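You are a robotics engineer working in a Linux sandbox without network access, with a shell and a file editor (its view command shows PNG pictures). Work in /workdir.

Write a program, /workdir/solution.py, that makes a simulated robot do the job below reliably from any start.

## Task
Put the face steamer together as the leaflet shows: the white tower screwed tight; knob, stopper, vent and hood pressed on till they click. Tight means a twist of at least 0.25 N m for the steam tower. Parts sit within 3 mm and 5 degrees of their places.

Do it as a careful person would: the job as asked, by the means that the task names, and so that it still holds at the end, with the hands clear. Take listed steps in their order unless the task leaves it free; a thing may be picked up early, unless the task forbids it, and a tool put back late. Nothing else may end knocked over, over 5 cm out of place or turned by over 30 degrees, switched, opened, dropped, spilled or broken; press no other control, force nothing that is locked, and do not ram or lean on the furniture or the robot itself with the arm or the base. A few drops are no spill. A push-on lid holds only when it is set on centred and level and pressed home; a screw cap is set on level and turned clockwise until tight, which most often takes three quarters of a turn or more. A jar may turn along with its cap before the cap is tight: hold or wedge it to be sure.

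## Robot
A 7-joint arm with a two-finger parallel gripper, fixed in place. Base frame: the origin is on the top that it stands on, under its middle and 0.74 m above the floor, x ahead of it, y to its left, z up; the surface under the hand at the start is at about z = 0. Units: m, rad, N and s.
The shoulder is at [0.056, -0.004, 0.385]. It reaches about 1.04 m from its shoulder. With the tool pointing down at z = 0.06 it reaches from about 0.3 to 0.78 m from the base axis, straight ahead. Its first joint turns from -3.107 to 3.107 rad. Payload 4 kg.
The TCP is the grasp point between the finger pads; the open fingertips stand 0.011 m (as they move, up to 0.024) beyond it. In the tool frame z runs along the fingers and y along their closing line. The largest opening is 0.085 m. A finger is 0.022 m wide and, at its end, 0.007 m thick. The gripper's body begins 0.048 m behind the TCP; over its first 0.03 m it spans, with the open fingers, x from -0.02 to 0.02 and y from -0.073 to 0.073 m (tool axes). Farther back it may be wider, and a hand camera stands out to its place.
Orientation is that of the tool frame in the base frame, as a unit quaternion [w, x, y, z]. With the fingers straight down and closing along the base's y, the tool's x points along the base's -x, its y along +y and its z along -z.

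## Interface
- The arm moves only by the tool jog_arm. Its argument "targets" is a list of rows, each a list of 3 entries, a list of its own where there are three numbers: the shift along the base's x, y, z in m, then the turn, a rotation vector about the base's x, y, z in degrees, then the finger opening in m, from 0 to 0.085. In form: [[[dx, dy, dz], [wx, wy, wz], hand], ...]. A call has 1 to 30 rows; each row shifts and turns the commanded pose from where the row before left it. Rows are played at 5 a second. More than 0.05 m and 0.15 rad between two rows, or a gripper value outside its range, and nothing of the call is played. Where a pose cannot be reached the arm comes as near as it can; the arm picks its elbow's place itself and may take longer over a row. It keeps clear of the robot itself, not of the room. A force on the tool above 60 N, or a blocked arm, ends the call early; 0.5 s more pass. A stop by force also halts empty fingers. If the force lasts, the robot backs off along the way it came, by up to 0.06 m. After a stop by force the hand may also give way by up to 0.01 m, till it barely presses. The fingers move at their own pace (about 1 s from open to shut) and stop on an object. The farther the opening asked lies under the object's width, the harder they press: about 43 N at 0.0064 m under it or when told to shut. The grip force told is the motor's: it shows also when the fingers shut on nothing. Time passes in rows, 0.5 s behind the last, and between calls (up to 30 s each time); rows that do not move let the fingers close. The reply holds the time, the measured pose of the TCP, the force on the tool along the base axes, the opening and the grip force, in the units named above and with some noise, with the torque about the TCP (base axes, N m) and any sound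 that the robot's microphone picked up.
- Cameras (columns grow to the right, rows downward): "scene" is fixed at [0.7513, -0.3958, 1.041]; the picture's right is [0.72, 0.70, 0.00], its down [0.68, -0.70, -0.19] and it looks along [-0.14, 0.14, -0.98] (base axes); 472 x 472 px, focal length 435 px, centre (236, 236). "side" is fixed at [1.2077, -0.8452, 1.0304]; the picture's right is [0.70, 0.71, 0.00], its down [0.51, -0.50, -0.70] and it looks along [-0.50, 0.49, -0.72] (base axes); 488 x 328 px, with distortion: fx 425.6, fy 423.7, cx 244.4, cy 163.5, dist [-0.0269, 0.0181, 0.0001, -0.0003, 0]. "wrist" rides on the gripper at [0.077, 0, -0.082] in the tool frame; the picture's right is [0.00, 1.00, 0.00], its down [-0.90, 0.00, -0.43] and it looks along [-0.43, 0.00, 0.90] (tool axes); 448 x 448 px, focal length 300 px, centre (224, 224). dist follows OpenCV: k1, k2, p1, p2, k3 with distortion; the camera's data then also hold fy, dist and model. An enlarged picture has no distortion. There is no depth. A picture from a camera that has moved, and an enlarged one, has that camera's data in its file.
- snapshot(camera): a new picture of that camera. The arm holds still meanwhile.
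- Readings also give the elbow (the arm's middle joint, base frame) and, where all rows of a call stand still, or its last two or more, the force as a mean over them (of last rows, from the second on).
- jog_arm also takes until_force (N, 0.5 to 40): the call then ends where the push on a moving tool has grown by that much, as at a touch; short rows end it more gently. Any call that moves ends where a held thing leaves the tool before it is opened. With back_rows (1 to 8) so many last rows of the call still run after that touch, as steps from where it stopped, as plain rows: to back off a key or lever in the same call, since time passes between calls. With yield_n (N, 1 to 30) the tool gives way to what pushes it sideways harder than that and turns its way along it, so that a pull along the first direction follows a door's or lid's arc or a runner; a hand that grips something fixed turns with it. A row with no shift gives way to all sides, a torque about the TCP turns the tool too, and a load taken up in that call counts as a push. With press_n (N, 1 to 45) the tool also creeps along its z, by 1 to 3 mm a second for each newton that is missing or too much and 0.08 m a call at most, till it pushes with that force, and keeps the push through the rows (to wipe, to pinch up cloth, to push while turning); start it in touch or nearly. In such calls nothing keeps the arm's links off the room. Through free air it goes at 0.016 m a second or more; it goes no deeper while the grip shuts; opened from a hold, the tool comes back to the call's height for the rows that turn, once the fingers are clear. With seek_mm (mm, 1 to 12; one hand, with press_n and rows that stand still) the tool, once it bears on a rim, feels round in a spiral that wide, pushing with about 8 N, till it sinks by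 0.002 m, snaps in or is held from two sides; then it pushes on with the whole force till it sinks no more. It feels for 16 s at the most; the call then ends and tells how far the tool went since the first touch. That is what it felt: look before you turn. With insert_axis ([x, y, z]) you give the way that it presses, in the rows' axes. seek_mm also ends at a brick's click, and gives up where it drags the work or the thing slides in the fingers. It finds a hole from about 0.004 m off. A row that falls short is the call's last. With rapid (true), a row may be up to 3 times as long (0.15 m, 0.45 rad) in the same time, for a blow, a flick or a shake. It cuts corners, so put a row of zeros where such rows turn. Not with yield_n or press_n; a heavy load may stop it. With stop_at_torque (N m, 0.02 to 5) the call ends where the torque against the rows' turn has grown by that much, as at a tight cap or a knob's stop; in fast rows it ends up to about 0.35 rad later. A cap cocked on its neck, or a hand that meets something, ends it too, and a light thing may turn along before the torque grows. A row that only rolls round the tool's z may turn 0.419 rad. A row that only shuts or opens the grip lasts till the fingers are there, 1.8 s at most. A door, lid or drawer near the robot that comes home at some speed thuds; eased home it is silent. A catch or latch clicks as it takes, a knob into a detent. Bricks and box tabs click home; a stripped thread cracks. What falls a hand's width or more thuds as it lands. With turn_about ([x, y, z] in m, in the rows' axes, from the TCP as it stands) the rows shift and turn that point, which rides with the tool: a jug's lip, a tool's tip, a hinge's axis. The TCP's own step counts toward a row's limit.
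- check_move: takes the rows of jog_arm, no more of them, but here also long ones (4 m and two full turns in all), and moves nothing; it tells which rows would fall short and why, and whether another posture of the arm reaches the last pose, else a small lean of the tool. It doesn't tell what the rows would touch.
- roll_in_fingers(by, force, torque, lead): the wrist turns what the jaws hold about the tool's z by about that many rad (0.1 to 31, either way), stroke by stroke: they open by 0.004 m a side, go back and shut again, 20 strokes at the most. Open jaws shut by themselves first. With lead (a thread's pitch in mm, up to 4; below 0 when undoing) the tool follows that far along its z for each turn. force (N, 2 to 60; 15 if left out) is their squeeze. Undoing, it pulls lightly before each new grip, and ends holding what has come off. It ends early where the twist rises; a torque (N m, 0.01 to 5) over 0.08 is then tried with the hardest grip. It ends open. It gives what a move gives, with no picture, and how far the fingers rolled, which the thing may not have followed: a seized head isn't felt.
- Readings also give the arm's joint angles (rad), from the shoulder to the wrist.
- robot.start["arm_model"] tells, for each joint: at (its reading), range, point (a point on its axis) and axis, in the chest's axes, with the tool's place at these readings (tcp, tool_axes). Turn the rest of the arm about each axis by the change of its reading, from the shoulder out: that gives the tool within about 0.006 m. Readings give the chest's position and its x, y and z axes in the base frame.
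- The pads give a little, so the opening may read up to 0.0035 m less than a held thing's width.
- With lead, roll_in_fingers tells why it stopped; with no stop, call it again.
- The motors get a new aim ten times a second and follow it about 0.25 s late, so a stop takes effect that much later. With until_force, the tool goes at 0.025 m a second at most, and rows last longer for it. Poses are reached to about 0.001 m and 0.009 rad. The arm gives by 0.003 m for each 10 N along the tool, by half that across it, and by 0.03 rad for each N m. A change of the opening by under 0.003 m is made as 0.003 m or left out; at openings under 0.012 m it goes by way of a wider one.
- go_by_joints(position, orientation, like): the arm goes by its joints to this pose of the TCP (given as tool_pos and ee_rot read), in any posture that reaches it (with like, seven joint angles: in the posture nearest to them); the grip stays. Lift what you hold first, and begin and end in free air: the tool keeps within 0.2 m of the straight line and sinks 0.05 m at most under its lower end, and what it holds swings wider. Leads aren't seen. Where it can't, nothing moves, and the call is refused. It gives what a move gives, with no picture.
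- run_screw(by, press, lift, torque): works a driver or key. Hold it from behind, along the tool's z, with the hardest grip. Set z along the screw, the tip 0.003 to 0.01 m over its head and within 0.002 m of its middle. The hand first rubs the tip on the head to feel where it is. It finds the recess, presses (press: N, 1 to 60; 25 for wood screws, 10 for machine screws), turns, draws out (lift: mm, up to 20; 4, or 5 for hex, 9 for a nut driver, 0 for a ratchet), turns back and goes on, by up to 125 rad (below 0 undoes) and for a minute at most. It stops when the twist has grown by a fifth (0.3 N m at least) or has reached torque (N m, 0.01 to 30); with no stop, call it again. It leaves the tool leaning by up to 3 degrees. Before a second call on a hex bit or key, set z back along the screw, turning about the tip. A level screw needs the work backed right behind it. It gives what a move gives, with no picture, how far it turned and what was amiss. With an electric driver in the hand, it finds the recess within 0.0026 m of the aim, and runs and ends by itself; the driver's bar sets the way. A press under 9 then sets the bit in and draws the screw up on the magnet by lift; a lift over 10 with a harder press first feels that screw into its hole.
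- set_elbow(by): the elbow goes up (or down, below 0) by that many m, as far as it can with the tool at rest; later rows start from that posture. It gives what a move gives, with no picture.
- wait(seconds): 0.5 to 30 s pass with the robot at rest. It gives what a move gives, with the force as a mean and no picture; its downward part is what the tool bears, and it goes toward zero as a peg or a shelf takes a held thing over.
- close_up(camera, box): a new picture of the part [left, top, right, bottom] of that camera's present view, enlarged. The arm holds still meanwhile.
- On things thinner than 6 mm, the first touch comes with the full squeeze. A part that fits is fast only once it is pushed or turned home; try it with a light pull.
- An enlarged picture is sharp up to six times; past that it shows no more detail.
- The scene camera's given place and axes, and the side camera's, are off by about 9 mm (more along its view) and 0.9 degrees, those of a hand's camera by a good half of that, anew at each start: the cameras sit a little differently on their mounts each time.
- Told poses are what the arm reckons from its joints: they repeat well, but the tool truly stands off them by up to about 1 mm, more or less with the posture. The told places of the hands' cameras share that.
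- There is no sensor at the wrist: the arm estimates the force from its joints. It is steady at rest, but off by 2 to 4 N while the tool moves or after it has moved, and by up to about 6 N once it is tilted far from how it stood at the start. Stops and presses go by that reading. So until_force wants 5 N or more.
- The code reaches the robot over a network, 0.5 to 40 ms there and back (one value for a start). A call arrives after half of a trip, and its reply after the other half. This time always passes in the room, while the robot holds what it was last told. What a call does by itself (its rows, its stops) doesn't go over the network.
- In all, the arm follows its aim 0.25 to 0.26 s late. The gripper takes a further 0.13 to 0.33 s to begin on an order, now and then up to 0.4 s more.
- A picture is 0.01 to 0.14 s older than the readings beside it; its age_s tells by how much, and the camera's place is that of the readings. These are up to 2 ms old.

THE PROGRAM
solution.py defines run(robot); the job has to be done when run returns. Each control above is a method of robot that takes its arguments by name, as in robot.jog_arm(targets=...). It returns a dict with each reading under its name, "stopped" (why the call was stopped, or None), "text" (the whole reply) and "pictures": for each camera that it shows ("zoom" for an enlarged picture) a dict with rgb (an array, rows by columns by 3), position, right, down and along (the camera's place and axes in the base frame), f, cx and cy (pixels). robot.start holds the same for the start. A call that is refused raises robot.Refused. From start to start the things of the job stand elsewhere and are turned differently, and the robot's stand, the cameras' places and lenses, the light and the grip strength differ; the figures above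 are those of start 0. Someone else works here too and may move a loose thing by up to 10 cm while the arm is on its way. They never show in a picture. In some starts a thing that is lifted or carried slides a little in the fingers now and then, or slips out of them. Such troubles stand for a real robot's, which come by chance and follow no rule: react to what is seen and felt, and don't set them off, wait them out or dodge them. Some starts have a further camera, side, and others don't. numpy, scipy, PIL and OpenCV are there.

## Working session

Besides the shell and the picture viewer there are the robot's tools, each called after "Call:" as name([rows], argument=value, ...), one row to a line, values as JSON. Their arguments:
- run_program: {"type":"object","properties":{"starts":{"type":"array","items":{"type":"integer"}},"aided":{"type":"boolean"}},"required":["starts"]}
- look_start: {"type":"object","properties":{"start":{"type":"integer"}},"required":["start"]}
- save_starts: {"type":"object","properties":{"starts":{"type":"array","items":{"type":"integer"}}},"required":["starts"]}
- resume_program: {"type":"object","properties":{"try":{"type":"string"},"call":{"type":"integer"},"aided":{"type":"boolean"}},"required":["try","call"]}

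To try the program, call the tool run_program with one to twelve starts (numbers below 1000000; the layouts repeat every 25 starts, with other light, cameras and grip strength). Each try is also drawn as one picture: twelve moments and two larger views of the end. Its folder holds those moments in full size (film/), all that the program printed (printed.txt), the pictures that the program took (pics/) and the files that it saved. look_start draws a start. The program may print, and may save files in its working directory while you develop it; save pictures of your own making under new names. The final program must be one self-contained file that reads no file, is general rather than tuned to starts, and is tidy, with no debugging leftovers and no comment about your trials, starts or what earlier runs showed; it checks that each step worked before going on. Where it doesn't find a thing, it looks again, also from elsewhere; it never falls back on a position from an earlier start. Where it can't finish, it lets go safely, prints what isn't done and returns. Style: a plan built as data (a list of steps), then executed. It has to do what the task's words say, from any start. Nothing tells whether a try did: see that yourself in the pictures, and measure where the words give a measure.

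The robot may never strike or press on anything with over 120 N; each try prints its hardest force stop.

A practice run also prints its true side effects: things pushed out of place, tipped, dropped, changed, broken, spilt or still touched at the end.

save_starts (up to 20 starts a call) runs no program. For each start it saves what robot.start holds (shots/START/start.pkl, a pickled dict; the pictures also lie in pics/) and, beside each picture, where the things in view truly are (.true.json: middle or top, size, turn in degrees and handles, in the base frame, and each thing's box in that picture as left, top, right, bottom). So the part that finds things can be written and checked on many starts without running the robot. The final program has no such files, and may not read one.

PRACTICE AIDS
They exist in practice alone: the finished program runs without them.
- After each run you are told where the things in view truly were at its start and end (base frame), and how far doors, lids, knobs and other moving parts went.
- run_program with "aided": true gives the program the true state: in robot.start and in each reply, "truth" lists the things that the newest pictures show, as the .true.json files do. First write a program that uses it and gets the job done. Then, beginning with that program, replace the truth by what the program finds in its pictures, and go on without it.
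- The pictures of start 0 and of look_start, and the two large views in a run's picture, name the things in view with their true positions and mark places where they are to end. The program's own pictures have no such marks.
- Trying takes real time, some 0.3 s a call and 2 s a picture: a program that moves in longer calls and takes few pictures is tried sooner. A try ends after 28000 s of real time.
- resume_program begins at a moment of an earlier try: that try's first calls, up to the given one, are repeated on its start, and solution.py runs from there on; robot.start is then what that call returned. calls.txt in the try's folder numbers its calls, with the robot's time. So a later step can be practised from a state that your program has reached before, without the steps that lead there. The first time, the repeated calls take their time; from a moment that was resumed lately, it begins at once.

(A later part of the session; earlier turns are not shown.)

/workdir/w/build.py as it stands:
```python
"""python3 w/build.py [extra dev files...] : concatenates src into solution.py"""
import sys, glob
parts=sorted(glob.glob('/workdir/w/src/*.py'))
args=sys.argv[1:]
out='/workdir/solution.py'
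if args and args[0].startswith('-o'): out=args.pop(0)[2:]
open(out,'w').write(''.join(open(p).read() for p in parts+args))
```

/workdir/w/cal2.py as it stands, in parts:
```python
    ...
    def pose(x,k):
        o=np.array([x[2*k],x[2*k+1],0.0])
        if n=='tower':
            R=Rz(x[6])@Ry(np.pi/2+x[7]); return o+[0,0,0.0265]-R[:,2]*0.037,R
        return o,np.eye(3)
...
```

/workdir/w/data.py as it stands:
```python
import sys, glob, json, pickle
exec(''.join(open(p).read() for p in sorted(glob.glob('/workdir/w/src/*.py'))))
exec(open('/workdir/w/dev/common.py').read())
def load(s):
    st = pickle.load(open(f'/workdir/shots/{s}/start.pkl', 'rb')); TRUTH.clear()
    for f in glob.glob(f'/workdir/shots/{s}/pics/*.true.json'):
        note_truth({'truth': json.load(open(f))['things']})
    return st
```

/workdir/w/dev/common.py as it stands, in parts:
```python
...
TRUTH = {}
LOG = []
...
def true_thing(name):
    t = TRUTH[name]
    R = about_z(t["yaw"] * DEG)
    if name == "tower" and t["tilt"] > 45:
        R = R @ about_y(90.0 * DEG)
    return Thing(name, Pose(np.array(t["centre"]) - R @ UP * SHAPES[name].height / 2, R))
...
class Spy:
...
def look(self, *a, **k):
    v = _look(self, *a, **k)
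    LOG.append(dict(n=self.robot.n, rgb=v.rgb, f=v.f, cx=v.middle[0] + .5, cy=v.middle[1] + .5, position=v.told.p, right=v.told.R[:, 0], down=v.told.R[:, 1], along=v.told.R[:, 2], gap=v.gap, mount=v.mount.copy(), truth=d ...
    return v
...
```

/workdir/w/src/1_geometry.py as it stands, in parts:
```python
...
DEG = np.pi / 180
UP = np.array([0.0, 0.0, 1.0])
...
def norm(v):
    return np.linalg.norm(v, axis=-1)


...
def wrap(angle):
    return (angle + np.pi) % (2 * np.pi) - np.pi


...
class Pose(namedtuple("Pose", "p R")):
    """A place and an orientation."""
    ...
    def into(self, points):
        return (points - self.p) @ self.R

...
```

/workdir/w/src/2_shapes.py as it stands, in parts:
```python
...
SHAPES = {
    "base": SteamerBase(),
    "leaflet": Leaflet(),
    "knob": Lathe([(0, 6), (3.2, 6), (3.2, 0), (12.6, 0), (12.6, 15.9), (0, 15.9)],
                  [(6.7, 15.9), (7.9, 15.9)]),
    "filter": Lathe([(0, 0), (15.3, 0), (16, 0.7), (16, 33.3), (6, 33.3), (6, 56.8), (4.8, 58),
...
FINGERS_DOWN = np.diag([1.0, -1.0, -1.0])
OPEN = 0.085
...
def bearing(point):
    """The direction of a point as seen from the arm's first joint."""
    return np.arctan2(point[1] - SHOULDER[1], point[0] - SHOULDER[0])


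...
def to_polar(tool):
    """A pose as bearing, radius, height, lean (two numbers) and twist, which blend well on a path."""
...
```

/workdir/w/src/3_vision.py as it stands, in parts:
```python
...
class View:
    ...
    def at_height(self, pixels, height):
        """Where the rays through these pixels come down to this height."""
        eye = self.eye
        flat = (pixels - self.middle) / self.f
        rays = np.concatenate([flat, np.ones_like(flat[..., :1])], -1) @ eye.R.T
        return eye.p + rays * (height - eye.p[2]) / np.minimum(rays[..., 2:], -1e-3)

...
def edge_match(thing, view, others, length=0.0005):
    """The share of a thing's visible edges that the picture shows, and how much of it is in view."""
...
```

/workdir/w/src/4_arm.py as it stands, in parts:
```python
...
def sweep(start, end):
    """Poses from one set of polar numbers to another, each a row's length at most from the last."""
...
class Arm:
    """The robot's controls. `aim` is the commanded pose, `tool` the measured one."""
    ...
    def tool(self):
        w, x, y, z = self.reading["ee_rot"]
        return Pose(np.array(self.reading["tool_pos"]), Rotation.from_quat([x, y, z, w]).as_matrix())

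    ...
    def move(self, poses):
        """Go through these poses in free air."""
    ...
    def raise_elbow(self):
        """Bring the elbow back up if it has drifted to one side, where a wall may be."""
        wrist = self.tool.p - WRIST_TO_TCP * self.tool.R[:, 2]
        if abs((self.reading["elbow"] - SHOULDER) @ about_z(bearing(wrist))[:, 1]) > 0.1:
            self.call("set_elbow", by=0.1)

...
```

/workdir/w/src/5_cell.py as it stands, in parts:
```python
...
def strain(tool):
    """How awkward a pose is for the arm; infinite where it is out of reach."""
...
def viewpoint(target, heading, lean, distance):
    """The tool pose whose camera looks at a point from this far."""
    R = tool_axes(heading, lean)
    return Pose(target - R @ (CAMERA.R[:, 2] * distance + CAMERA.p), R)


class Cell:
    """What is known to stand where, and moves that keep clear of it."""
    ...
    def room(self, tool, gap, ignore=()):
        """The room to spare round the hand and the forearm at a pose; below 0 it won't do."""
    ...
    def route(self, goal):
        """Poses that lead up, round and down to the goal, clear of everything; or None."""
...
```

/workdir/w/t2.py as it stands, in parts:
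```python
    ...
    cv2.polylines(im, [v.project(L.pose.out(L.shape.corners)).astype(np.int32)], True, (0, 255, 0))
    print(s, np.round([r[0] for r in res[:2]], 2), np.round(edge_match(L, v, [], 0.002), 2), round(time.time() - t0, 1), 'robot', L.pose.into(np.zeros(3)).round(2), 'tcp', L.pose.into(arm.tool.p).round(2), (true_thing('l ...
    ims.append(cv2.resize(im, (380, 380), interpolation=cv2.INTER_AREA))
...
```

View /workdir/w/a.png

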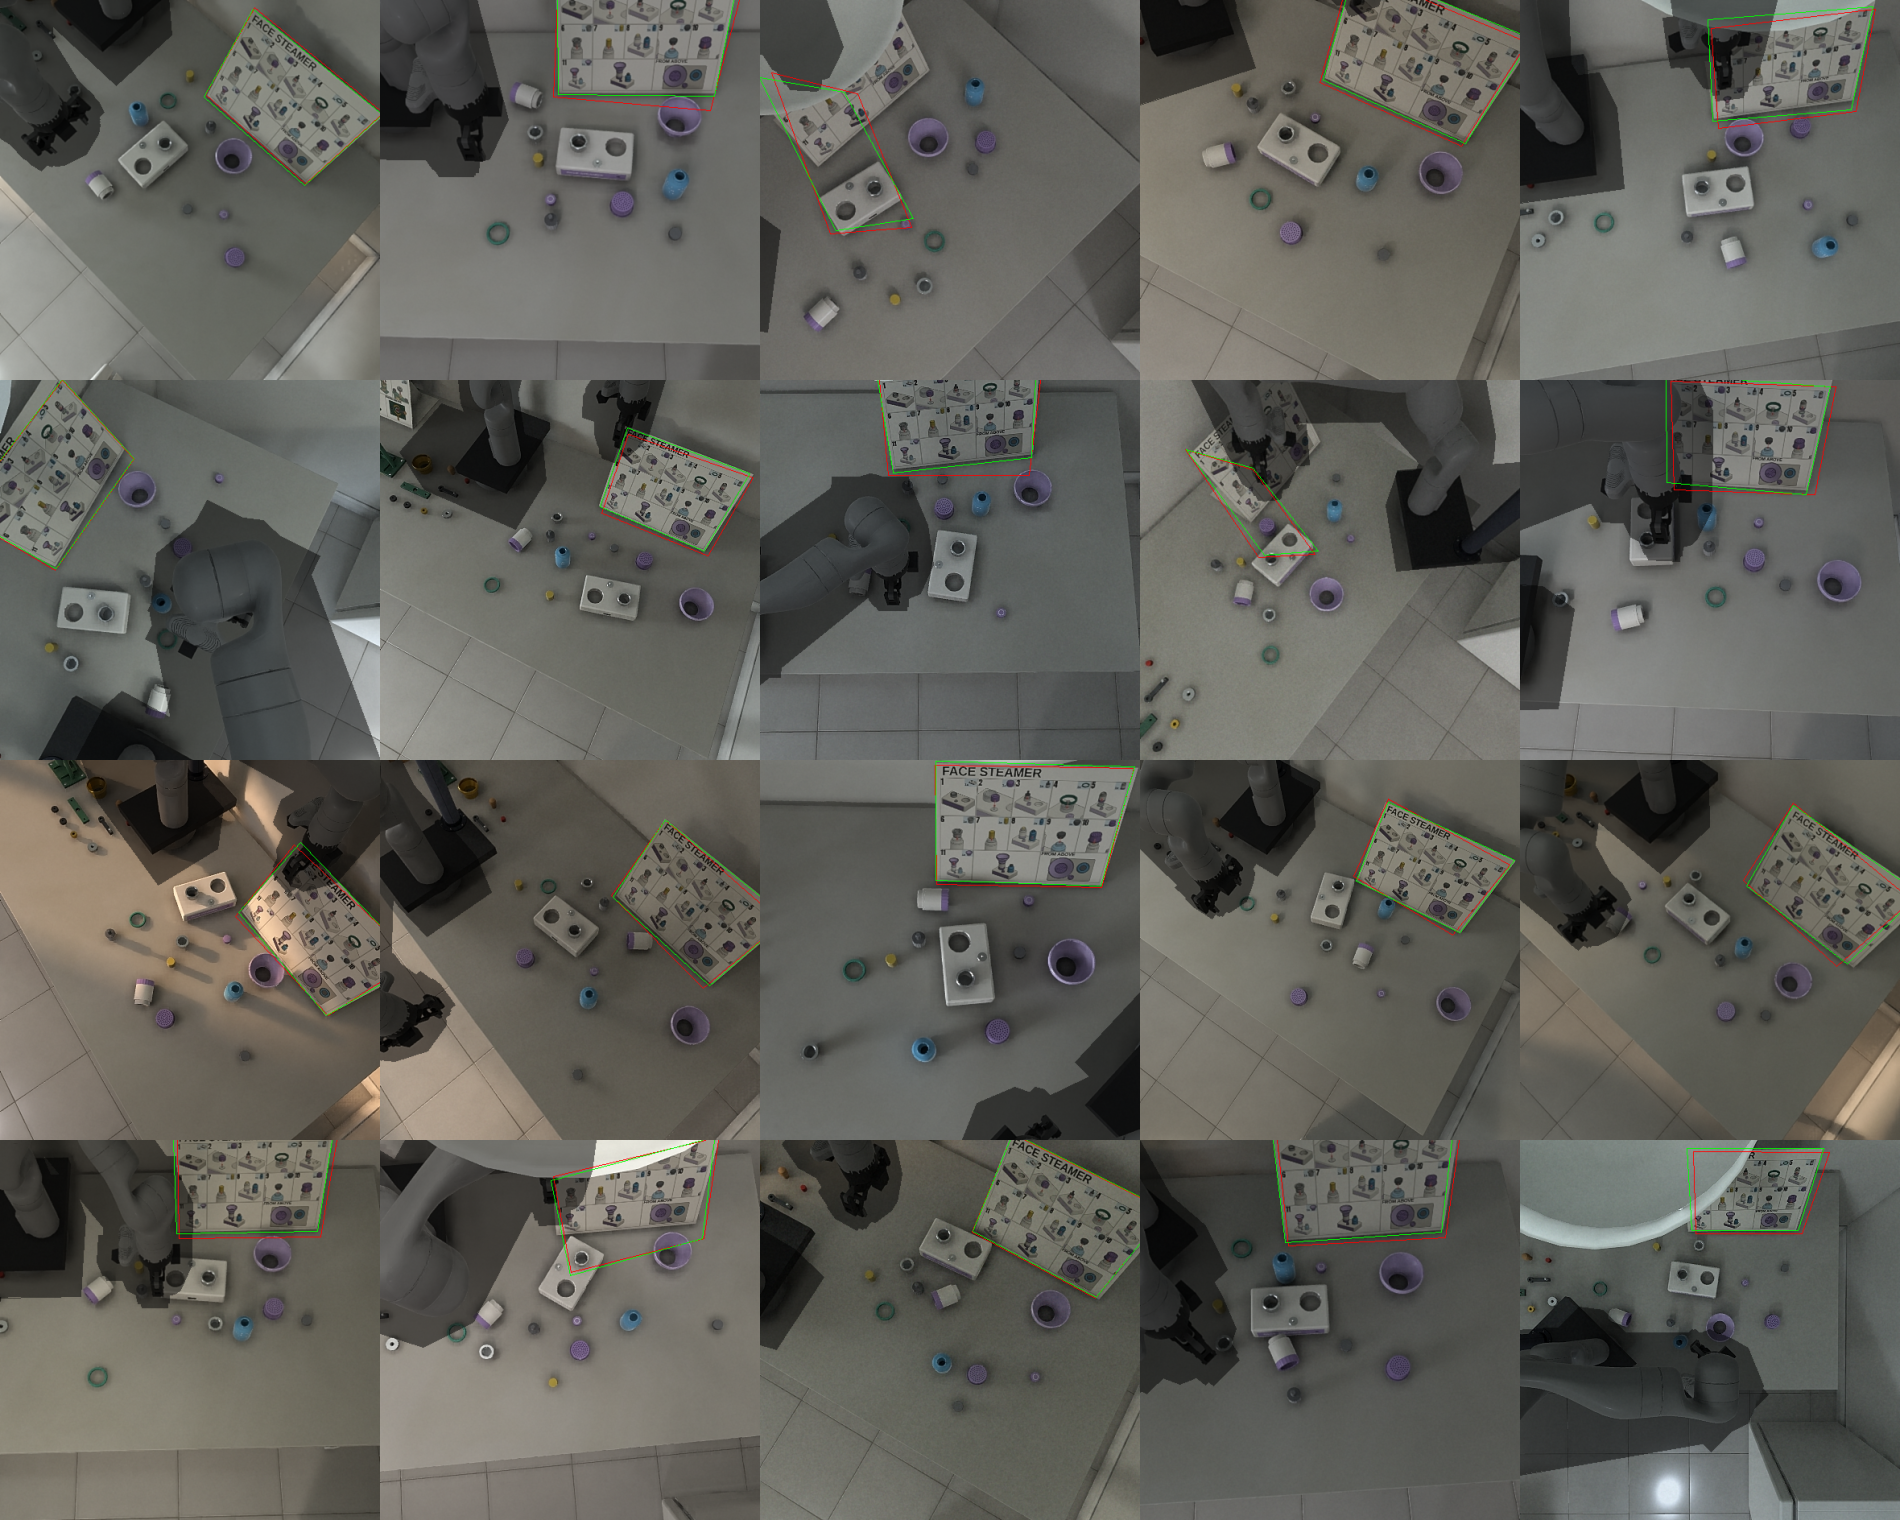

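```bash
cd /workdir; cat >> w/t2.py <<'E'
E
python3 - <<'E'
s=open('/workdir/w/t2.py').read()
s=s.replace("'tcp', L.pose.into(arm.tool.p).round(2),","'aim', L.pose.into(v.at_height(v.middle,0)).round(2), norm(v.at_height(v.middle,0)).round(2), round(bearing(v.at_height(v.middle,0))/DEG), round(bearing(arm.tool.p)/DEG), norm(arm.tool.p[:2]).round(2), st['joint angles'],").replace("np.round([r[0] for r in res[:2]], 2), np.round(edge_match(L, v, [], 0.002), 2), round(time.time() - t0, 1), 'robot', L.pose.into(np.zeros(3)).round(2), ","").replace("(true_thing('leaflet').pose.into(L.pose.p) * 1000).round() if 'leaflet' in TRUTH else ''","")
exec(s)
E
cat w/dev/exp1.py | sed -n 1,60p
```

```text
0 aim [-0.03 -0.35 -0.  ] 0.66 -24 -51 0.54 [-0.846, 0.525, 0.073, 1.422, -0.04, 1.196, -2.217]
1 aim [-0.18 -0.37 -0.  ] 0.57 -31 -48 0.43 [-0.78, 0.283, 0.072, 1.847, -0.023, 1.012, -2.281]
2 aim [-0.19 -0.22 -0.  ] 0.67 24 63 0.54 [1.311, 0.576, 0.368, 1.428, -0.213, 1.178, 2.225]
3 aim [-0.06 -0.37  0.  ] 0.64 -75 -34 0.46 [-0.337, 0.414, 0.36, 1.862, -0.182, 0.897, -2.36]
4 aim [-0.24 -0.31 -0.  ] 0.45 -31 -2 0.46 [0.592, 0.342, 0.857, 1.756, -0.279, 1.169, -2.796]
5 aim [ 0.   -0.44  0.  ] 0.58 13 3 0.46 [-0.789, 0.635, -1.389, 1.669, 0.637, 1.384, 2.447]
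6 aim [-0.2  -0.39 -0.  ] 0.51 -33 12 0.46 [-0.475, 0.506, -0.99, 1.777, 0.468, 1.117, 2.473]
7 aim [-0.08 -0.41 -0.  ] 0.66 15 9 0.52 [-0.51, 0.698, -1.206, 1.48, 0.654, 1.41, 2.423]
8 aim [-0.29 -0.09  0.  ] 0.42 24 -5 0.54 [0.391, 0.586, 0.787, 1.557, -0.438, 1.182, -2.658]
9 aim [-0.05 -0.36 -0.  ] 0.59 27 30 0.51 [0.18, 0.487, -0.506, 1.58, 0.251, 1.14, 2.396]
10 aim [-0.2 -0.3 -0. ] 0.49 -28 13 0.52 [-0.351, 0.67, -0.956, 1.63, 0.588, 1.154, 2.391]
11 aim [-0.17 -0.33  0.  ] 0.57 22 -27 0.59 [-0.141, 0.663, 0.581, 1.391, -0.372, 1.197, -2.381]
12 aim [-0.17 -0.28  0.  ] 0.59 21 70 0.43 [1.084, 0.401, -0.18, 1.827, 0.087, 0.92, 1.84]
13 aim [-0.17 -0.38 -0.  ] 0.59 -34 -65 0.46 [-1.089, 0.354, 0.059, 1.656, -0.023, 1.131, -1.986]
14 aim [-0.15 -0.35  0.  ] 0.57 -31 -62 0.54 [-1.049, 0.614, 0.065, 1.494, -0.042, 1.035, -2.018]
15 aim [-0.18 -0.4   0.  ] 0.55 -35 -35 0.46 [-0.361, 0.401, 0.349, 1.847, -0.168, 0.922, -2.354]
16 aim [-0.26 -0.25 -0.  ] 0.51 -34 -1 0.43 [-0.894, 0.949, -1.82, 1.801, 0.909, 1.634, 2.131]
17 aim [-0.12 -0.4  -0.  ] 0.63 18 51 0.44 [0.778, 0.367, -0.147, 1.854, 0.065, 0.927, 2.185]
18 aim [-0.11 -0.35 -0.  ] 0.54 -78 -108 0.43 [-1.859, 0.407, 0.049, 1.669, -0.021, 1.066, -1.225]
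19 aim [-0.14 -0.49  0.  ] 0.48 -35 -46 0.46 [-0.747, 0.302, 0.068, 1.663, -0.023, 1.176, -2.32]

def calibrate(cell):
    arm = cell.arm; base = cell.things["base"]; views = []
    target = base.pose.out(UP * 0.05)
    for heading, lean in ((-130, 0), (-65, 0), (0, 25), (0, -10), (65, 0), (130, 0)):
        pose = viewpoint(target, bearing(target) + heading * DEG, lean * DEG, 0.23)
        if cell.room(pose, OPEN) < 0.02: print('skip', heading); continue
        cell.travel(pose); views.append(arm.look(at=target, size=0.125))
    t = time.time()
    refine(base, views, cell.others(), ON_TABLE, COARSE + FINE, np.r_[[0.006] * 3, [0.012] * 3])
    print('mount', np.round(arm.mounts['wrist'] * 1000, 1), 'base', np.round(base.pose.p * 1000, 1), np.arctan2(base.pose.R[1, 0], base.pose.R[0, 0]) / DEG, [np.round(edge_match(base, v, cell.others()), 2) for v in views], time.time() - t)
    save_overlay('cal', views[2], [base], cell.others())

def best(cell, part_pose, grasp, gap, ignore):
    c = []
    for a in np.arange(0, 360, 15) * DEG:
        tool = spun(part_pose, a).times(grasp.tool)
        r = min(cell.room(tool.shifted(UP * h), gap, ignore) for h in (0, 0.03, 0.08))
        if r >= 0: c.append((min(r, 0.008) - 0.002 * abs(posture(tool)[6]), a))
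    a = max(c)[1]
    return spun(part_pose, a).times(grasp.tool)

def pick(cell, name, grasp, squeeze=0.008):
    arm = cell.arm; part = cell.things[name]; hold = HOLDS[name]; gap = min(OPEN, hold.width + 0.02)
    tool = best(cell, part.pose, grasp, gap, [])
    arm.grip = gap
    cell.travel(tool.shifted(UP * 0.07))
    v = arm.look(at=part.centre, size=part.shape.size * 1.5); p0 = part.pose.p
    refine(part, [v], cell.others(), ON_TABLE if part.tilt > 1 else freedom((10, 10, 0)), COARSE + FINE)
    print(name, 'seen', np.round((part.pose.p - p0) * 1000, 1), np.round(edge_match(part, v, cell.others()), 2))
    save_overlay(name + '_a', v, [part], cell.others())
    tool = tool.shifted(part.pose.p - p0)
    arm.move(blend(arm.aim, tool, 0.02)); arm.trim(tool)
    arm.set_grip(hold.width - squeeze); arm.follow([arm.aim] * 2); show(arm, name + ' closed')
    v = arm.look(at=part.centre, size=part.shape.size * 1.5); p0 = part.pose.p
    refine(part, [v], cell.others(), freedom((10, 10, 0)), COARSE[2:] + FINE)
    print(name, 'gripped', np.round((part.pose.p - p0) * 1000, 1), np.round(edge_match(part, v, cell.others()), 2))
    save_overlay(name + '_b', v, [part], cell.others())
    cell.held, cell.in_hand = part, arm.tool.inverse().times(part.pose)
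    arm.shift(UP * 0.06, 0.02); show(arm, name + ' lifted')

def over(cell, seat, meet):
    """carry the held part to 8 mm over where it meets"""
    arm = cell.arm; part = cell.held
    g = Grasp(cell.in_hand.inverse(), 0, 0)
    tool = best(cell, Pose(np.r_[seat[:2], meet], np.eye(3)), g, HOLDS[part.name].width + 0.012, [part.name])
    cell.travel(tool.shifted(UP * 0.03)); arm.move(blend(arm.aim, tool.shifted(UP * 0.004), 0.02)); arm.trim(tool.shifted(UP * 0.004))
    part.pose = arm.tool.times(cell.in_hand)
    v = arm.look(at=part.pose.p, size=part.shape.size * 1.8)
    save_overlay(part.name + '_c', v, [part, cell.things['base']], cell.others())

def bottom(cell, tag):
    p = cell.arm.tool.times(cell.in_hand).p
    show(cell.arm, f'{tag} z={p[2]*1000:.1f}')

def release(cell, extra=0.012):
    arm = cell.arm; part = cell.held
    arm.press(2, 4); bottom(cell, 'relaxed')
    part.pose = arm.tool.times(cell.in_hand); cell.held = None
    arm.set_grip(HOLDS[part.name].width + extra); show(arm, 'opened')
```

```bash
cd /workdir; cat > w/dev/col1.py <<'E'

def vantage(cell, target, distance=0.27):
    options = []
    for heading, lean in itertools.product(np.arange(0, 360, 30) * DEG, np.array([0, 15, -12, 30, 45]) * DEG):
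        tool = viewpoint(target, bearing(target) + heading, lean, distance)
        options.append((strain(tool) + 0.5 * norm(tool.p - cell.arm.aim.p), len(options), tool))
    for cost, _, tool in sorted(options):
        if np.isfinite(cost) and cell.room(tool, OPEN) > 0.025 and cell.route(tool):
            return tool

def run(robot):
    robot = Spy(robot); arm = Arm(robot); cell = Cell(arm)
    def shot(tag, *a, **k):
        v = arm.look(*a, **k); LOG[-1].update(tag=tag, reading={k: x for k, x in arm.reading.items() if k not in ('pictures', 'truth')}); return v
    try:
        scene = shot('scene', 'scene'); centre = scene.at_height(scene.middle, 0)
        start = to_polar(arm.tool); q7 = arm.reading['joint angles'][6]; start[5] = q7 + wrap(start[5] - q7)
        end = to_polar(Pose(centre + UP * 0.24, FINGERS_DOWN)); end[1] = np.clip(end[1], 0.38, 0.6); end[5] = 2.3 * np.sign(start[5])
        low = start + 0.15 * (end - start); low[2] = min(start[2], 0.26)
        arm.move(sweep(start, low) + sweep(low, end)); arm.raise_elbow(); arm.raise_elbow()
        for twist in np.linspace(end[5], -end[5], 4):
            goal = np.r_[end[:5], twist]; arm.move(sweep(to_polar(arm.aim), goal)); arm.raise_elbow()
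            shot('round')
        shot('scene', 'scene')
        for n in SHAPES:
            if n in TRUTH: cell.things[n] = true_thing(n)
        if 'leaflet' not in cell.things:
            print('no leaflet truth'); return
    finally:
        pickle.dump(LOG, open('log.pkl', 'wb'))
E
python3 w/build.py w/dev/common.py w/dev/col1.py
```

```text
(no output)
```

Call:
run_program(starts=[0,2,3,5,6,8,10,12,16,17,18,19], aided=true)

```text
start 0: the program ran to its end; ended at 16 s after 13 calls; force stops 0; side effects: none; picture: runs/028_start0/film.png
truly, at the start (base frame, m): steamer base middle [0.459, -0.248, 0.036], turned -93.0 degrees; scale filter middle [0.521, -0.061, 0.029], turned -86.0 degrees; teal boiler seal middle [0.357, -0.085, 0.004], turned 75.0 degrees; aroma cup middle [0.128, -0.27, 0.015], turned -83.0 degrees; lemon scent wick middle [0.354, 0.02, 0.018], turned -33.0 degrees; blue water tank middle [0.337, -0.189, 0.046], turned 38.0 degrees; timer knob middle [0.737, -0.232, 0.008], turned 176.0 degrees; steam tower middle [0.412, -0.426, 0.027], turned -6.0 degrees; purple steam vent middle [0.844, -0.302, 0.018], turned -68.0 degrees; steam hood middle [0.641, -0.093, 0.033], turned -24.0 degrees; tank stopper middle [0.647, -0.296, 0.01], turned -42.0 degrees
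truly, at the end (base frame, m): steamer base middle [0.459, -0.248, 0.036], turned -93.0 degrees; scale filter middle [0.521, -0.061, 0.029], turned -86.0 degrees; teal boiler seal middle [0.357, -0.085, 0.004], turned 75.0 degrees; aroma cup middle [0.128, -0.27, 0.015], turned -83.0 degrees; lemon scent wick middle [0.354, 0.02, 0.018], turned -33.0 degrees; blue water tank middle [0.337, -0.189, 0.046], turned 38.0 degrees; timer knob middle [0.737, -0.232, 0.008], turned 176.0 degrees; steam tower middle [0.412, -0.426, 0.027], turned -6.0 degrees; purple steam vent middle [0.844, -0.302, 0.018], turned -68.0 degrees; steam hood middle [0.641, -0.093, 0.033], turned -24.0 degrees; tank stopper middle [0.647, -0.296, 0.01], turned -42.0 degrees; steamer leaflet middle [0.645, 0.112, 0.133], turned 0.0 degrees

start 2: the program ran to its end; ended at 19 s after 13 calls; force stops 0; side effects: none; picture: runs/028_start2/film.png
truly, at the start (base frame, m): steamer base middle [0.405, 0.196, 0.036], turned -144.0 degrees; scale filter middle [0.418, 0.002, 0.029], turned -6.0 degrees; teal boiler seal middle [0.602, 0.093, 0.004], turned -56.0 degrees; aroma cup middle [0.583, -0.025, 0.015], turned -108.0 degrees; lemon scent wick middle [0.511, -0.061, 0.018], turned 111.0 degrees; blue water tank middle [0.696, 0.509, 0.046], turned 2.0 degrees; timer knob middle [0.526, 0.135, 0.008], turned -154.0 degrees; steam tower middle [0.334, -0.1, 0.027], turned 47.0 degrees; purple steam vent middle [0.731, 0.372, 0.018], turned 131.0 degrees; steam hood middle [0.575, 0.362, 0.033], turned 40.0 degrees; tank stopper middle [0.698, 0.292, 0.01], turned -159.0 degrees; steamer leaflet middle [0.353, 0.504, 0.133], turned 46.0 degrees
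truly, at the end (base frame, m): steamer base middle [0.405, 0.196, 0.036], turned -144.0 degrees; scale filter middle [0.418, 0.002, 0.029], turned -6.0 degrees; teal boiler seal middle [0.602, 0.093, 0.004], turned -56.0 degrees; aroma cup middle [0.583, -0.025, 0.015], turned -108.0 degrees; lemon scent wick middle [0.511, -0.061, 0.018], turned 111.0 degrees; blue water tank middle [0.696, 0.509, 0.046], turned 2.0 degrees; timer knob middle [0.526, 0.135, 0.008], turned -154.0 degrees; steam tower middle [0.334, -0.1, 0.027], turned 47.0 degrees; purple steam vent middle [0.731, 0.372, 0.018], turned 131.0 degrees; steam hood middle [0.575, 0.362, 0.033], turned 40.0 degrees; tank stopper middle [0.698, 0.292, 0.01], turned -159.0 degrees; steamer leaflet middle [0.353, 0.504, 0.133], turned 46.0 degrees

start 3: the program ran to its end; ended at 13 s after 11 calls; force stops 0; side effects: none; picture: runs/028_start3/film.png
truly, at the start (base frame, m): steamer base middle [0.187, -0.478, 0.036], turned -50.0 degrees; scale filter middle [0.109, -0.317, 0.029], turned -34.0 degrees; teal boiler seal middle [0.051, -0.565, 0.004], turned -30.0 degrees; aroma cup middle [0.213, -0.302, 0.015], turned -91.0 degrees; lemon scent wick middle [0.08, -0.262, 0.018], turned -118.0 degrees; blue water tank middle [0.324, -0.609, 0.046], turned -19.0 degrees; timer knob middle [0.255, -0.4, 0.008], turned -159.0 degrees; steam tower middle [-0.013, -0.426, 0.027], turned 176.0 degrees; purple steam vent middle [0.101, -0.674, 0.018], turned 30.0 degrees; steam hood middle [0.499, -0.657, 0.033], turned 86.0 degrees; tank stopper middle [0.301, -0.799, 0.01], turned -114.0 degrees; steamer leaflet middle [0.534, -0.377, 0.133], turned -45.0 degrees
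truly, at the end (base frame, m): steamer base middle [0.187, -0.478, 0.036], turned -50.0 degrees; scale filter middle [0.109, -0.317, 0.029], turned -34.0 degrees; teal boiler seal middle [0.051, -0.565, 0.004], turned -30.0 degrees; aroma cup middle [0.213, -0.302, 0.015], turned -91.0 degrees; lemon scent wick middle [0.08, -0.262, 0.018], turned -118.0 degrees; blue water tank middle [0.324, -0.609, 0.046], turned -19.0 degrees; timer knob middle [0.255, -0.4, 0.008], turned -159.0 degrees; steam tower middle [-0.013, -0.426, 0.027], turned 176.0 degrees; purple steam vent middle [0.101, -0.674, 0.018], turned 30.0 degrees; steam hood middle [0.499, -0.657, 0.033], turned 86.0 degrees; tank stopper middle [0.301, -0.799, 0.01], turned -114.0 degrees; steamer leaflet middle [0.534, -0.377, 0.133], turned -45.0 degrees

start 5: the program ran to its end; ended at 17 s after 13 calls; force stops 0; side effects: none; picture: runs/028_start5/film.png
truly, at the start (base frame, m): steamer base middle [0.329, 0.294, 0.036], turned 112.0 degrees; scale filter middle [0.468, 0.208, 0.029], turned -141.0 degrees; teal boiler seal middle [0.35, 0.077, 0.004], turned -100.0 degrees; aroma cup middle [0.174, 0.279, 0.015], turned 17.0 degrees; lemon scent wick middle [0.185, 0.351, 0.018], turned 83.0 degrees; blue water tank middle [0.432, 0.134, 0.046], turned 79.0 degrees; timer knob middle [0.848, 0.161, 0.008], turned 44.0 degrees; steam tower middle [0.199, 0.021, 0.027], turned 11.0 degrees; purple steam vent middle [0.602, 0.159, 0.018], turned -5.0 degrees; steam hood middle [0.688, 0.35, 0.033], turned -109.0 degrees; tank stopper middle [0.645, 0.238, 0.01], turned 95.0 degrees
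truly, at the end (base frame, m): steamer base middle [0.329, 0.294, 0.036], turned 112.0 degrees; scale filter middle [0.468, 0.208, 0.029], turned -141.0 degrees; teal boiler seal middle [0.35, 0.077, 0.004], turned -100.0 degrees; aroma cup middle [0.174, 0.279, 0.015], turned 17.0 degrees; lemon scent wick middle [0.185, 0.351, 0.018], turned 83.0 degrees; blue water tank middle [0.432, 0.134, 0.046], turned 79.0 degrees; timer knob middle [0.848, 0.161, 0.008], turned 44.0 degrees; steam tower middle [0.199, 0.021, 0.027], turned 11.0 degrees; purple steam vent middle [0.602, 0.159, 0.018], turned -5.0 degrees; steam hood middle [0.688, 0.35, 0.033], turned -109.0 degrees; tank stopper middle [0.645, 0.238, 0.01], turned 95.0 degrees
no leaflet truth

start 6: the program ran to its end; ended at 15 s after 12 calls; force stops 0; side effects: none; picture: runs/028_start6/film.png
truly, at the start (base frame, m): steamer base middle [0.614, -0.312, 0.036], turned -166.0 degrees; scale filter middle [0.329, -0.192, 0.029], turned -75.0 degrees; teal boiler seal middle [0.231, -0.441, 0.004], turned 33.0 degrees; aroma cup middle [0.317, -0.113, 0.015], turned 126.0 degrees; lemon scent wick middle [0.43, -0.391, 0.018], turned 52.0 degrees; blue water tank middle [0.411, -0.255, 0.046], turned -12.0 degrees; timer knob middle [0.462, -0.119, 0.008], turned 153.0 degrees; steam tower middle [0.243, -0.252, 0.027], turned 76.0 degrees; purple steam vent middle [0.668, -0.13, 0.018], turned -158.0 degrees; steam hood middle [0.871, -0.221, 0.033], turned -142.0 degrees; tank stopper middle [0.554, -0.131, 0.01], turned 9.0 degrees; steamer leaflet middle [0.642, 0.104, 0.133], turned -1.0 degrees
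truly, at the end (base frame, m): steamer base middle [0.614, -0.312, 0.036], turned -166.0 degrees; scale filter middle [0.329, -0.192, 0.029], turned -75.0 degrees; teal boiler seal middle [0.231, -0.441, 0.004], turned 33.0 degrees; aroma cup middle [0.317, -0.113, 0.015], turned 126.0 degrees; lemon scent wick middle [0.43, -0.391, 0.018], turned 52.0 degrees; blue water tank middle [0.411, -0.255, 0.046], turned -12.0 degrees; timer knob middle [0.462, -0.119, 0.008], turned 153.0 degrees; steam tower middle [0.243, -0.252, 0.027], turned 76.0 degrees; purple steam vent middle [0.668, -0.13, 0.018], turned -158.0 degrees; steam hood middle [0.871, -0.221, 0.033], turned -142.0 degrees; tank stopper middle [0.554, -0.131, 0.01], turned 9.0 degrees; steamer leaflet middle [0.642, 0.104, 0.133], turned -1.0 degrees

start 8: the program ran to its end; ended at 14 s after 12 calls; force stops 0; side effects: none; picture: runs/028_start8/film.png
truly, at the start (base frame, m): steamer base middle [0.532, 0.111, 0.036], turned -135.0 degrees; scale filter middle [0.756, 0.123, 0.029], turned 51.0 degrees; teal boiler seal middle [0.594, 0.431, 0.004], turned 135.0 degrees; aroma cup middle [0.589, 0.309, 0.015], turned 42.0 degrees; lemon scent wick middle [0.675, 0.121, 0.018], turned -15.0 degrees; blue water tank middle [0.345, -0.03, 0.046], turned -35.0 degrees; timer knob middle [0.297, 0.067, 0.008], turned 9.0 degrees; steam tower middle [0.667, 0.229, 0.027], turned -103.0 degrees; purple steam vent middle [0.582, -0.001, 0.018], turned -63.0 degrees; steam hood middle [0.401, 0.267, 0.033], turned 41.0 degrees; tank stopper middle [0.322, -0.176, 0.01], turned 154.0 degrees; steamer leaflet middle [0.576, -0.251, 0.133], turned -131.0 degrees
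truly, at the end (base frame, m): steamer base middle [0.532, 0.111, 0.036], turned -135.0 degrees; scale filter middle [0.756, 0.123, 0.029], turned 51.0 degrees; teal boiler seal middle [0.594, 0.431, 0.004], turned 135.0 degrees; aroma cup middle [0.589, 0.309, 0.015], turned 42.0 degrees; lemon scent wick middle [0.675, 0.121, 0.018], turned -15.0 degrees; blue water tank middle [0.345, -0.03, 0.046], turned -35.0 degrees; timer knob middle [0.297, 0.067, 0.008], turned 9.0 degrees; steam tower middle [0.667, 0.229, 0.027], turned -103.0 degrees; purple steam vent middle [0.582, -0.001, 0.018], turned -63.0 degrees; steam hood middle [0.401, 0.267, 0.033], turned 41.0 degrees

start 10: the program ran to its end; ended at 15 s after 11 calls; force stops 0; side effects: none; picture: runs/028_start10/film.png
truly, at the start (base frame, m): steamer base middle [0.329, -0.062, 0.036], turned 74.0 degrees; scale filter middle [0.265, -0.387, 0.029], turned 7.0 degrees; teal boiler seal middle [0.263, -0.287, 0.004], turned 131.0 degrees; aroma cup middle [0.417, -0.212, 0.015], turned 42.0 degrees; lemon scent wick middle [0.453, -0.279, 0.018], turned 127.0 degrees; blue water tank middle [0.64, -0.178, 0.046], turned 79.0 degrees; timer knob middle [0.488, -0.085, 0.008], turned -55.0 degrees; steam tower middle [0.487, -0.4, 0.027], turned -41.0 degrees; purple steam vent middle [0.586, -0.389, 0.018], turned -167.0 degrees; steam hood middle [0.645, -0.061, 0.033], turned -82.0 degrees; tank stopper middle [0.807, -0.257, 0.01], turned -34.0 degrees; steamer leaflet middle [0.645, 0.112, 0.133], turned 0.0 degrees
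truly, at the end (base frame, m): steamer base middle [0.329, -0.062, 0.036], turned 74.0 degrees; scale filter middle [0.265, -0.387, 0.029], turned 7.0 degrees; teal boiler seal middle [0.263, -0.287, 0.004], turned 131.0 degrees; aroma cup middle [0.417, -0.212, 0.015], turned 42.0 degrees; lemon scent wick middle [0.453, -0.279, 0.018], turned 127.0 degrees; blue water tank middle [0.64, -0.178, 0.046], turned 79.0 degrees; timer knob middle [0.488, -0.085, 0.008], turned -55.0 degrees; steam tower middle [0.487, -0.4, 0.027], turned -41.0 degrees; purple steam vent middle [0.586, -0.389, 0.018], turned -167.0 degrees; steam hood middle [0.645, -0.061, 0.033], turned -82.0 degrees; tank stopper middle [0.807, -0.257, 0.01], turned -34.0 degrees; steamer leaflet middle [0.645, 0.112, 0.133], turned 0.0 degrees

start 12: the program ran to its end; ended at 17 s after 13 calls; force stops 0; side effects: none; picture: runs/028_start12/film.png
truly, at the start (base frame, m): steamer base middle [0.516, 0.175, 0.036], turned -38.0 degrees; scale filter middle [0.641, 0.213, 0.029], turned -130.0 degrees; teal boiler seal middle [0.695, 0.376, 0.004], turned 51.0 degrees; aroma cup middle [0.615, 0.57, 0.015], turned -76.0 degrees; lemon scent wick middle [0.648, 0.296, 0.018], turned 62.0 degrees; blue water tank middle [0.439, 0.382, 0.046], turned 133.0 degrees; timer knob middle [0.528, -0.055, 0.008], turned 57.0 degrees; steam tower middle [0.69, 0.119, 0.027], turned 45.0 degrees; purple steam vent middle [0.355, 0.231, 0.018], turned -175.0 degrees; steam hood middle [0.349, 0.001, 0.033], turned -146.0 degrees; tank stopper middle [0.45, 0.06, 0.01], turned 47.0 degrees
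truly, at the end (base frame, m): steamer base middle [0.516, 0.175, 0.036], turned -38.0 degrees; scale filter middle [0.641, 0.213, 0.029], turned -130.0 degrees; teal boiler seal middle [0.695, 0.376, 0.004], turned 51.0 degrees; aroma cup middle [0.615, 0.57, 0.015], turned -76.0 degrees; lemon scent wick middle [0.648, 0.296, 0.018], turned 62.0 degrees; blue water tank middle [0.439, 0.382, 0.046], turned 133.0 degrees; timer knob middle [0.528, -0.055, 0.008], turned 57.0 degrees; steam tower middle [0.69, 0.119, 0.027], turned 45.0 degrees; purple steam vent middle [0.355, 0.231, 0.018], turned -175.0 degrees; steam hood middle [0.349, 0.001, 0.033], turned -146.0 degrees; tank stopper middle [0.45, 0.06, 0.01], turned 47.0 degrees; steamer leaflet middle [0.646, -0.143, 0.133], turned -135.0 degrees

start 16: the program ran to its end; ended at 19 s after 14 calls; force stops 0; side effects: none; picture: runs/028_start16/film.png
truly, at the start (base frame, m): steamer base middle [0.463, -0.116, 0.036], turned -126.0 degrees; scale filter middle [0.343, -0.266, 0.029], turned 132.0 degrees; teal boiler seal middle [0.119, -0.254, 0.004], turned 23.0 degrees; aroma cup middle [0.206, -0.32, 0.015], turned 27.0 degrees; lemon scent wick middle [0.385, -0.421, 0.018], turned -107.0 degrees; blue water tank middle [0.616, -0.269, 0.046], turned -18.0 degrees; timer knob middle [0.467, -0.253, 0.008], turned 9.0 degrees; steam tower middle [0.22, -0.212, 0.027], turned 42.0 degrees; purple steam vent middle [0.468, -0.338, 0.018], turned 110.0 degrees; steam hood middle [0.752, -0.085, 0.033], turned -171.0 degrees; tank stopper middle [0.869, -0.3, 0.01], turned -20.0 degrees; steamer leaflet middle [0.641, 0.108, 0.133], turned 0.0 degrees
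truly, at the end (base frame, m): steamer base middle [0.463, -0.116, 0.036], turned -126.0 degrees; scale filter middle [0.343, -0.266, 0.029], turned 132.0 degrees; teal boiler seal middle [0.119, -0.254, 0.004], turned 23.0 degrees; aroma cup middle [0.206, -0.32, 0.015], turned 27.0 degrees; lemon scent wick middle [0.385, -0.421, 0.018], turned -107.0 degrees; blue water tank middle [0.616, -0.269, 0.046], turned -18.0 degrees; timer knob middle [0.467, -0.253, 0.008], turned 9.0 degrees; steam tower middle [0.22, -0.212, 0.027], turned 42.0 degrees; purple steam vent middle [0.468, -0.338, 0.018], turned 110.0 degrees; steam hood middle [0.752, -0.085, 0.033], turned -171.0 degrees; tank stopper middle [0.869, -0.3, 0.01], turned -20.0 degrees; steamer leaflet middle [0.641, 0.108, 0.133], turned 0.0 degrees

start 17: the program ran to its end; ended at 16 s after 13 calls; force stops 0; side effects: none; picture: runs/028_start17/film.png
truly, at the start (base frame, m): steamer base middle [0.487, 0.383, 0.036], turned 3.0 degrees; scale filter middle [0.448, 0.228, 0.029], turned 171.0 degrees; teal boiler seal middle [0.395, 0.125, 0.004], turned -161.0 degrees; aroma cup middle [0.386, 0.273, 0.015], turned 0.0 degrees; lemon scent wick middle [0.308, 0.192, 0.018], turned -50.0 degrees; blue water tank middle [0.619, 0.071, 0.046], turned 21.0 degrees; timer knob middle [0.863, 0.167, 0.008], turned 168.0 degrees; steam tower middle [0.533, 0.245, 0.027], turned 52.0 degrees; purple steam vent middle [0.718, 0.094, 0.018], turned -66.0 degrees; steam hood middle [0.808, 0.346, 0.033], turned 80.0 degrees; tank stopper middle [0.713, -0.009, 0.01], turned 4.0 degrees; red spindle cap middle [-0.03, 0.338, 0.008], turned 0.0 degrees
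truly, at the end (base frame, m): steamer base middle [0.487, 0.383, 0.036], turned 3.0 degrees; scale filter middle [0.448, 0.228, 0.029], turned 171.0 degrees; teal boiler seal middle [0.395, 0.125, 0.004], turned -161.0 degrees; aroma cup middle [0.386, 0.273, 0.015], turned 0.0 degrees; lemon scent wick middle [0.308, 0.192, 0.018], turned -50.0 degrees; blue water tank middle [0.619, 0.071, 0.046], turned 21.0 degrees; timer knob middle [0.863, 0.167, 0.008], turned 168.0 degrees; steam tower middle [0.533, 0.245, 0.027], turned 52.0 degrees; purple steam vent middle [0.718, 0.094, 0.018], turned -66.0 degrees; steam hood middle [0.808, 0.346, 0.033], turned 80.0 degrees; tank stopper middle [0.713, -0.009, 0.01], turned 4.0 degrees; steamer leaflet middle [0.716, 0.56, 0.133], turned -1.0 degrees

start 18: the program ran to its end; ended at 15 s after 13 calls; force stops 0; side effects: none; picture: runs/028_start18/film.png
truly, at the start (base frame, m): steamer base middle [0.137, -0.422, 0.036], turned -45.0 degrees; scale filter middle [-0.007, -0.569, 0.029], turned 47.0 degrees; teal boiler seal middle [0.186, -0.199, 0.004], turned -16.0 degrees; aroma cup middle [-0.028, -0.361, 0.015], turned -125.0 degrees; lemon scent wick middle [0.031, -0.281, 0.018], turned 50.0 degrees; blue water tank middle [0.207, -0.337, 0.046], turned 31.0 degrees; timer knob middle [0.28, -0.394, 0.008], turned 36.0 degrees; steam tower middle [0.05, -0.48, 0.027], turned 67.0 degrees; purple steam vent middle [0.202, -0.706, 0.018], turned 14.0 degrees; steam hood middle [0.38, -0.567, 0.033], turned 10.0 degrees; tank stopper middle [0.163, -0.579, 0.01], turned -163.0 degrees
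truly, at the end (base frame, m): steamer base middle [0.137, -0.422, 0.036], turned -45.0 degrees; scale filter middle [-0.007, -0.569, 0.029], turned 47.0 degrees; teal boiler seal middle [0.186, -0.199, 0.004], turned -16.0 degrees; aroma cup middle [-0.028, -0.361, 0.015], turned -125.0 degrees; lemon scent wick middle [0.031, -0.281, 0.018], turned 50.0 degrees; blue water tank middle [0.207, -0.337, 0.046], turned 31.0 degrees; timer knob middle [0.28, -0.394, 0.008], turned 36.0 degrees; steam tower middle [0.05, -0.48, 0.027], turned 67.0 degrees; purple steam vent middle [0.202, -0.706, 0.018], turned 14.0 degrees; steam hood middle [0.38, -0.567, 0.033], turned 10.0 degrees; tank stopper middle [0.163, -0.579, 0.01], turned -163.0 degrees; steamer leaflet middle [0.497, -0.345, 0.133], turned -44.0 degrees

start 19: the program ran to its end; ended at 16 s after 13 calls; force stops 0; side effects: none; picture: runs/028_start19/film.png
truly, at the start (base frame, m): steamer base middle [0.491, -0.057, 0.036], turned -54.0 degrees; scale filter middle [0.312, -0.108, 0.029], turned -160.0 degrees; teal boiler seal middle [0.21, 0.184, 0.004], turned 107.0 degrees; aroma cup middle [0.598, 0.022, 0.015], turned -107.0 degrees; lemon scent wick middle [0.481, 0.134, 0.018], turned -162.0 degrees; blue water tank middle [0.29, -0.188, 0.046], turned 172.0 degrees; timer knob middle [0.626, -0.203, 0.008], turned 106.0 degrees; steam tower middle [0.19, 0.045, 0.027], turned 114.0 degrees; purple steam vent middle [0.593, -0.384, 0.018], turned 81.0 degrees; steam hood middle [0.433, -0.256, 0.033], turned -3.0 degrees; tank stopper middle [0.772, -0.272, 0.01], turned -60.0 degrees
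truly, at the end (base frame, m): steamer base middle [0.491, -0.057, 0.036], turned -54.0 degrees; scale filter middle [0.312, -0.108, 0.029], turned -160.0 degrees; teal boiler seal middle [0.21, 0.184, 0.004], turned 107.0 degrees; aroma cup middle [0.598, 0.022, 0.015], turned -107.0 degrees; lemon scent wick middle [0.481, 0.134, 0.018], turned -162.0 degrees; blue water tank middle [0.29, -0.188, 0.046], turned 172.0 degrees; timer knob middle [0.626, -0.203, 0.008], turned 106.0 degrees; steam tower middle [0.19, 0.045, 0.027], turned 114.0 degrees; purple steam vent middle [0.593, -0.384, 0.018], turned 81.0 degrees; steam hood middle [0.433, -0.256, 0.033], turned -3.0 degrees; tank stopper middle [0.772, -0.272, 0.01], turned -60.0 degrees
no leaflet truth
```

```bash
cd /workdir; python3 - <<'E'
import pickle,cv2,numpy as np
rows=[]
for s in (0,2,5,8,10,16):
    L=pickle.load(open(f'runs/028_start{s}/log.pkl','rb'))
    rows.append(np.hstack([cv2.resize(e['rgb'],(300,300),interpolation=cv2.INTER_AREA) for e in L[1:]]))
    print(s,[np.round(e['reading']['joint angles'],1).tolist()[2::4] for e in L[1:5]])
cv2.imwrite('w/a.png',np.vstack(rows)[...,::-1])
E
```

```text
0 [[-0.0, -2.3], [-0.4, -1.0], [-0.4, 0.6], [-0.3, 2.2]]
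2 [[0.4, 2.5], [0.4, 0.9], [0.7, -0.4], [0.2, -2.2]]
5 [[-0.2, 2.2], [0.2, 0.9], [0.6, -0.4], [0.3, -2.1]]
8 [[0.4, -2.0], [0.0, -0.7], [-0.3, 0.6], [-0.4, 2.1]]
10 [[-0.6, 1.9], [-0.2, 0.7], [0.2, -0.6], [0.6, -1.9]]
16 [[-0.4, 2.1], [0.0, 0.8], [0.4, -0.5], [0.3, -2.1]]
```

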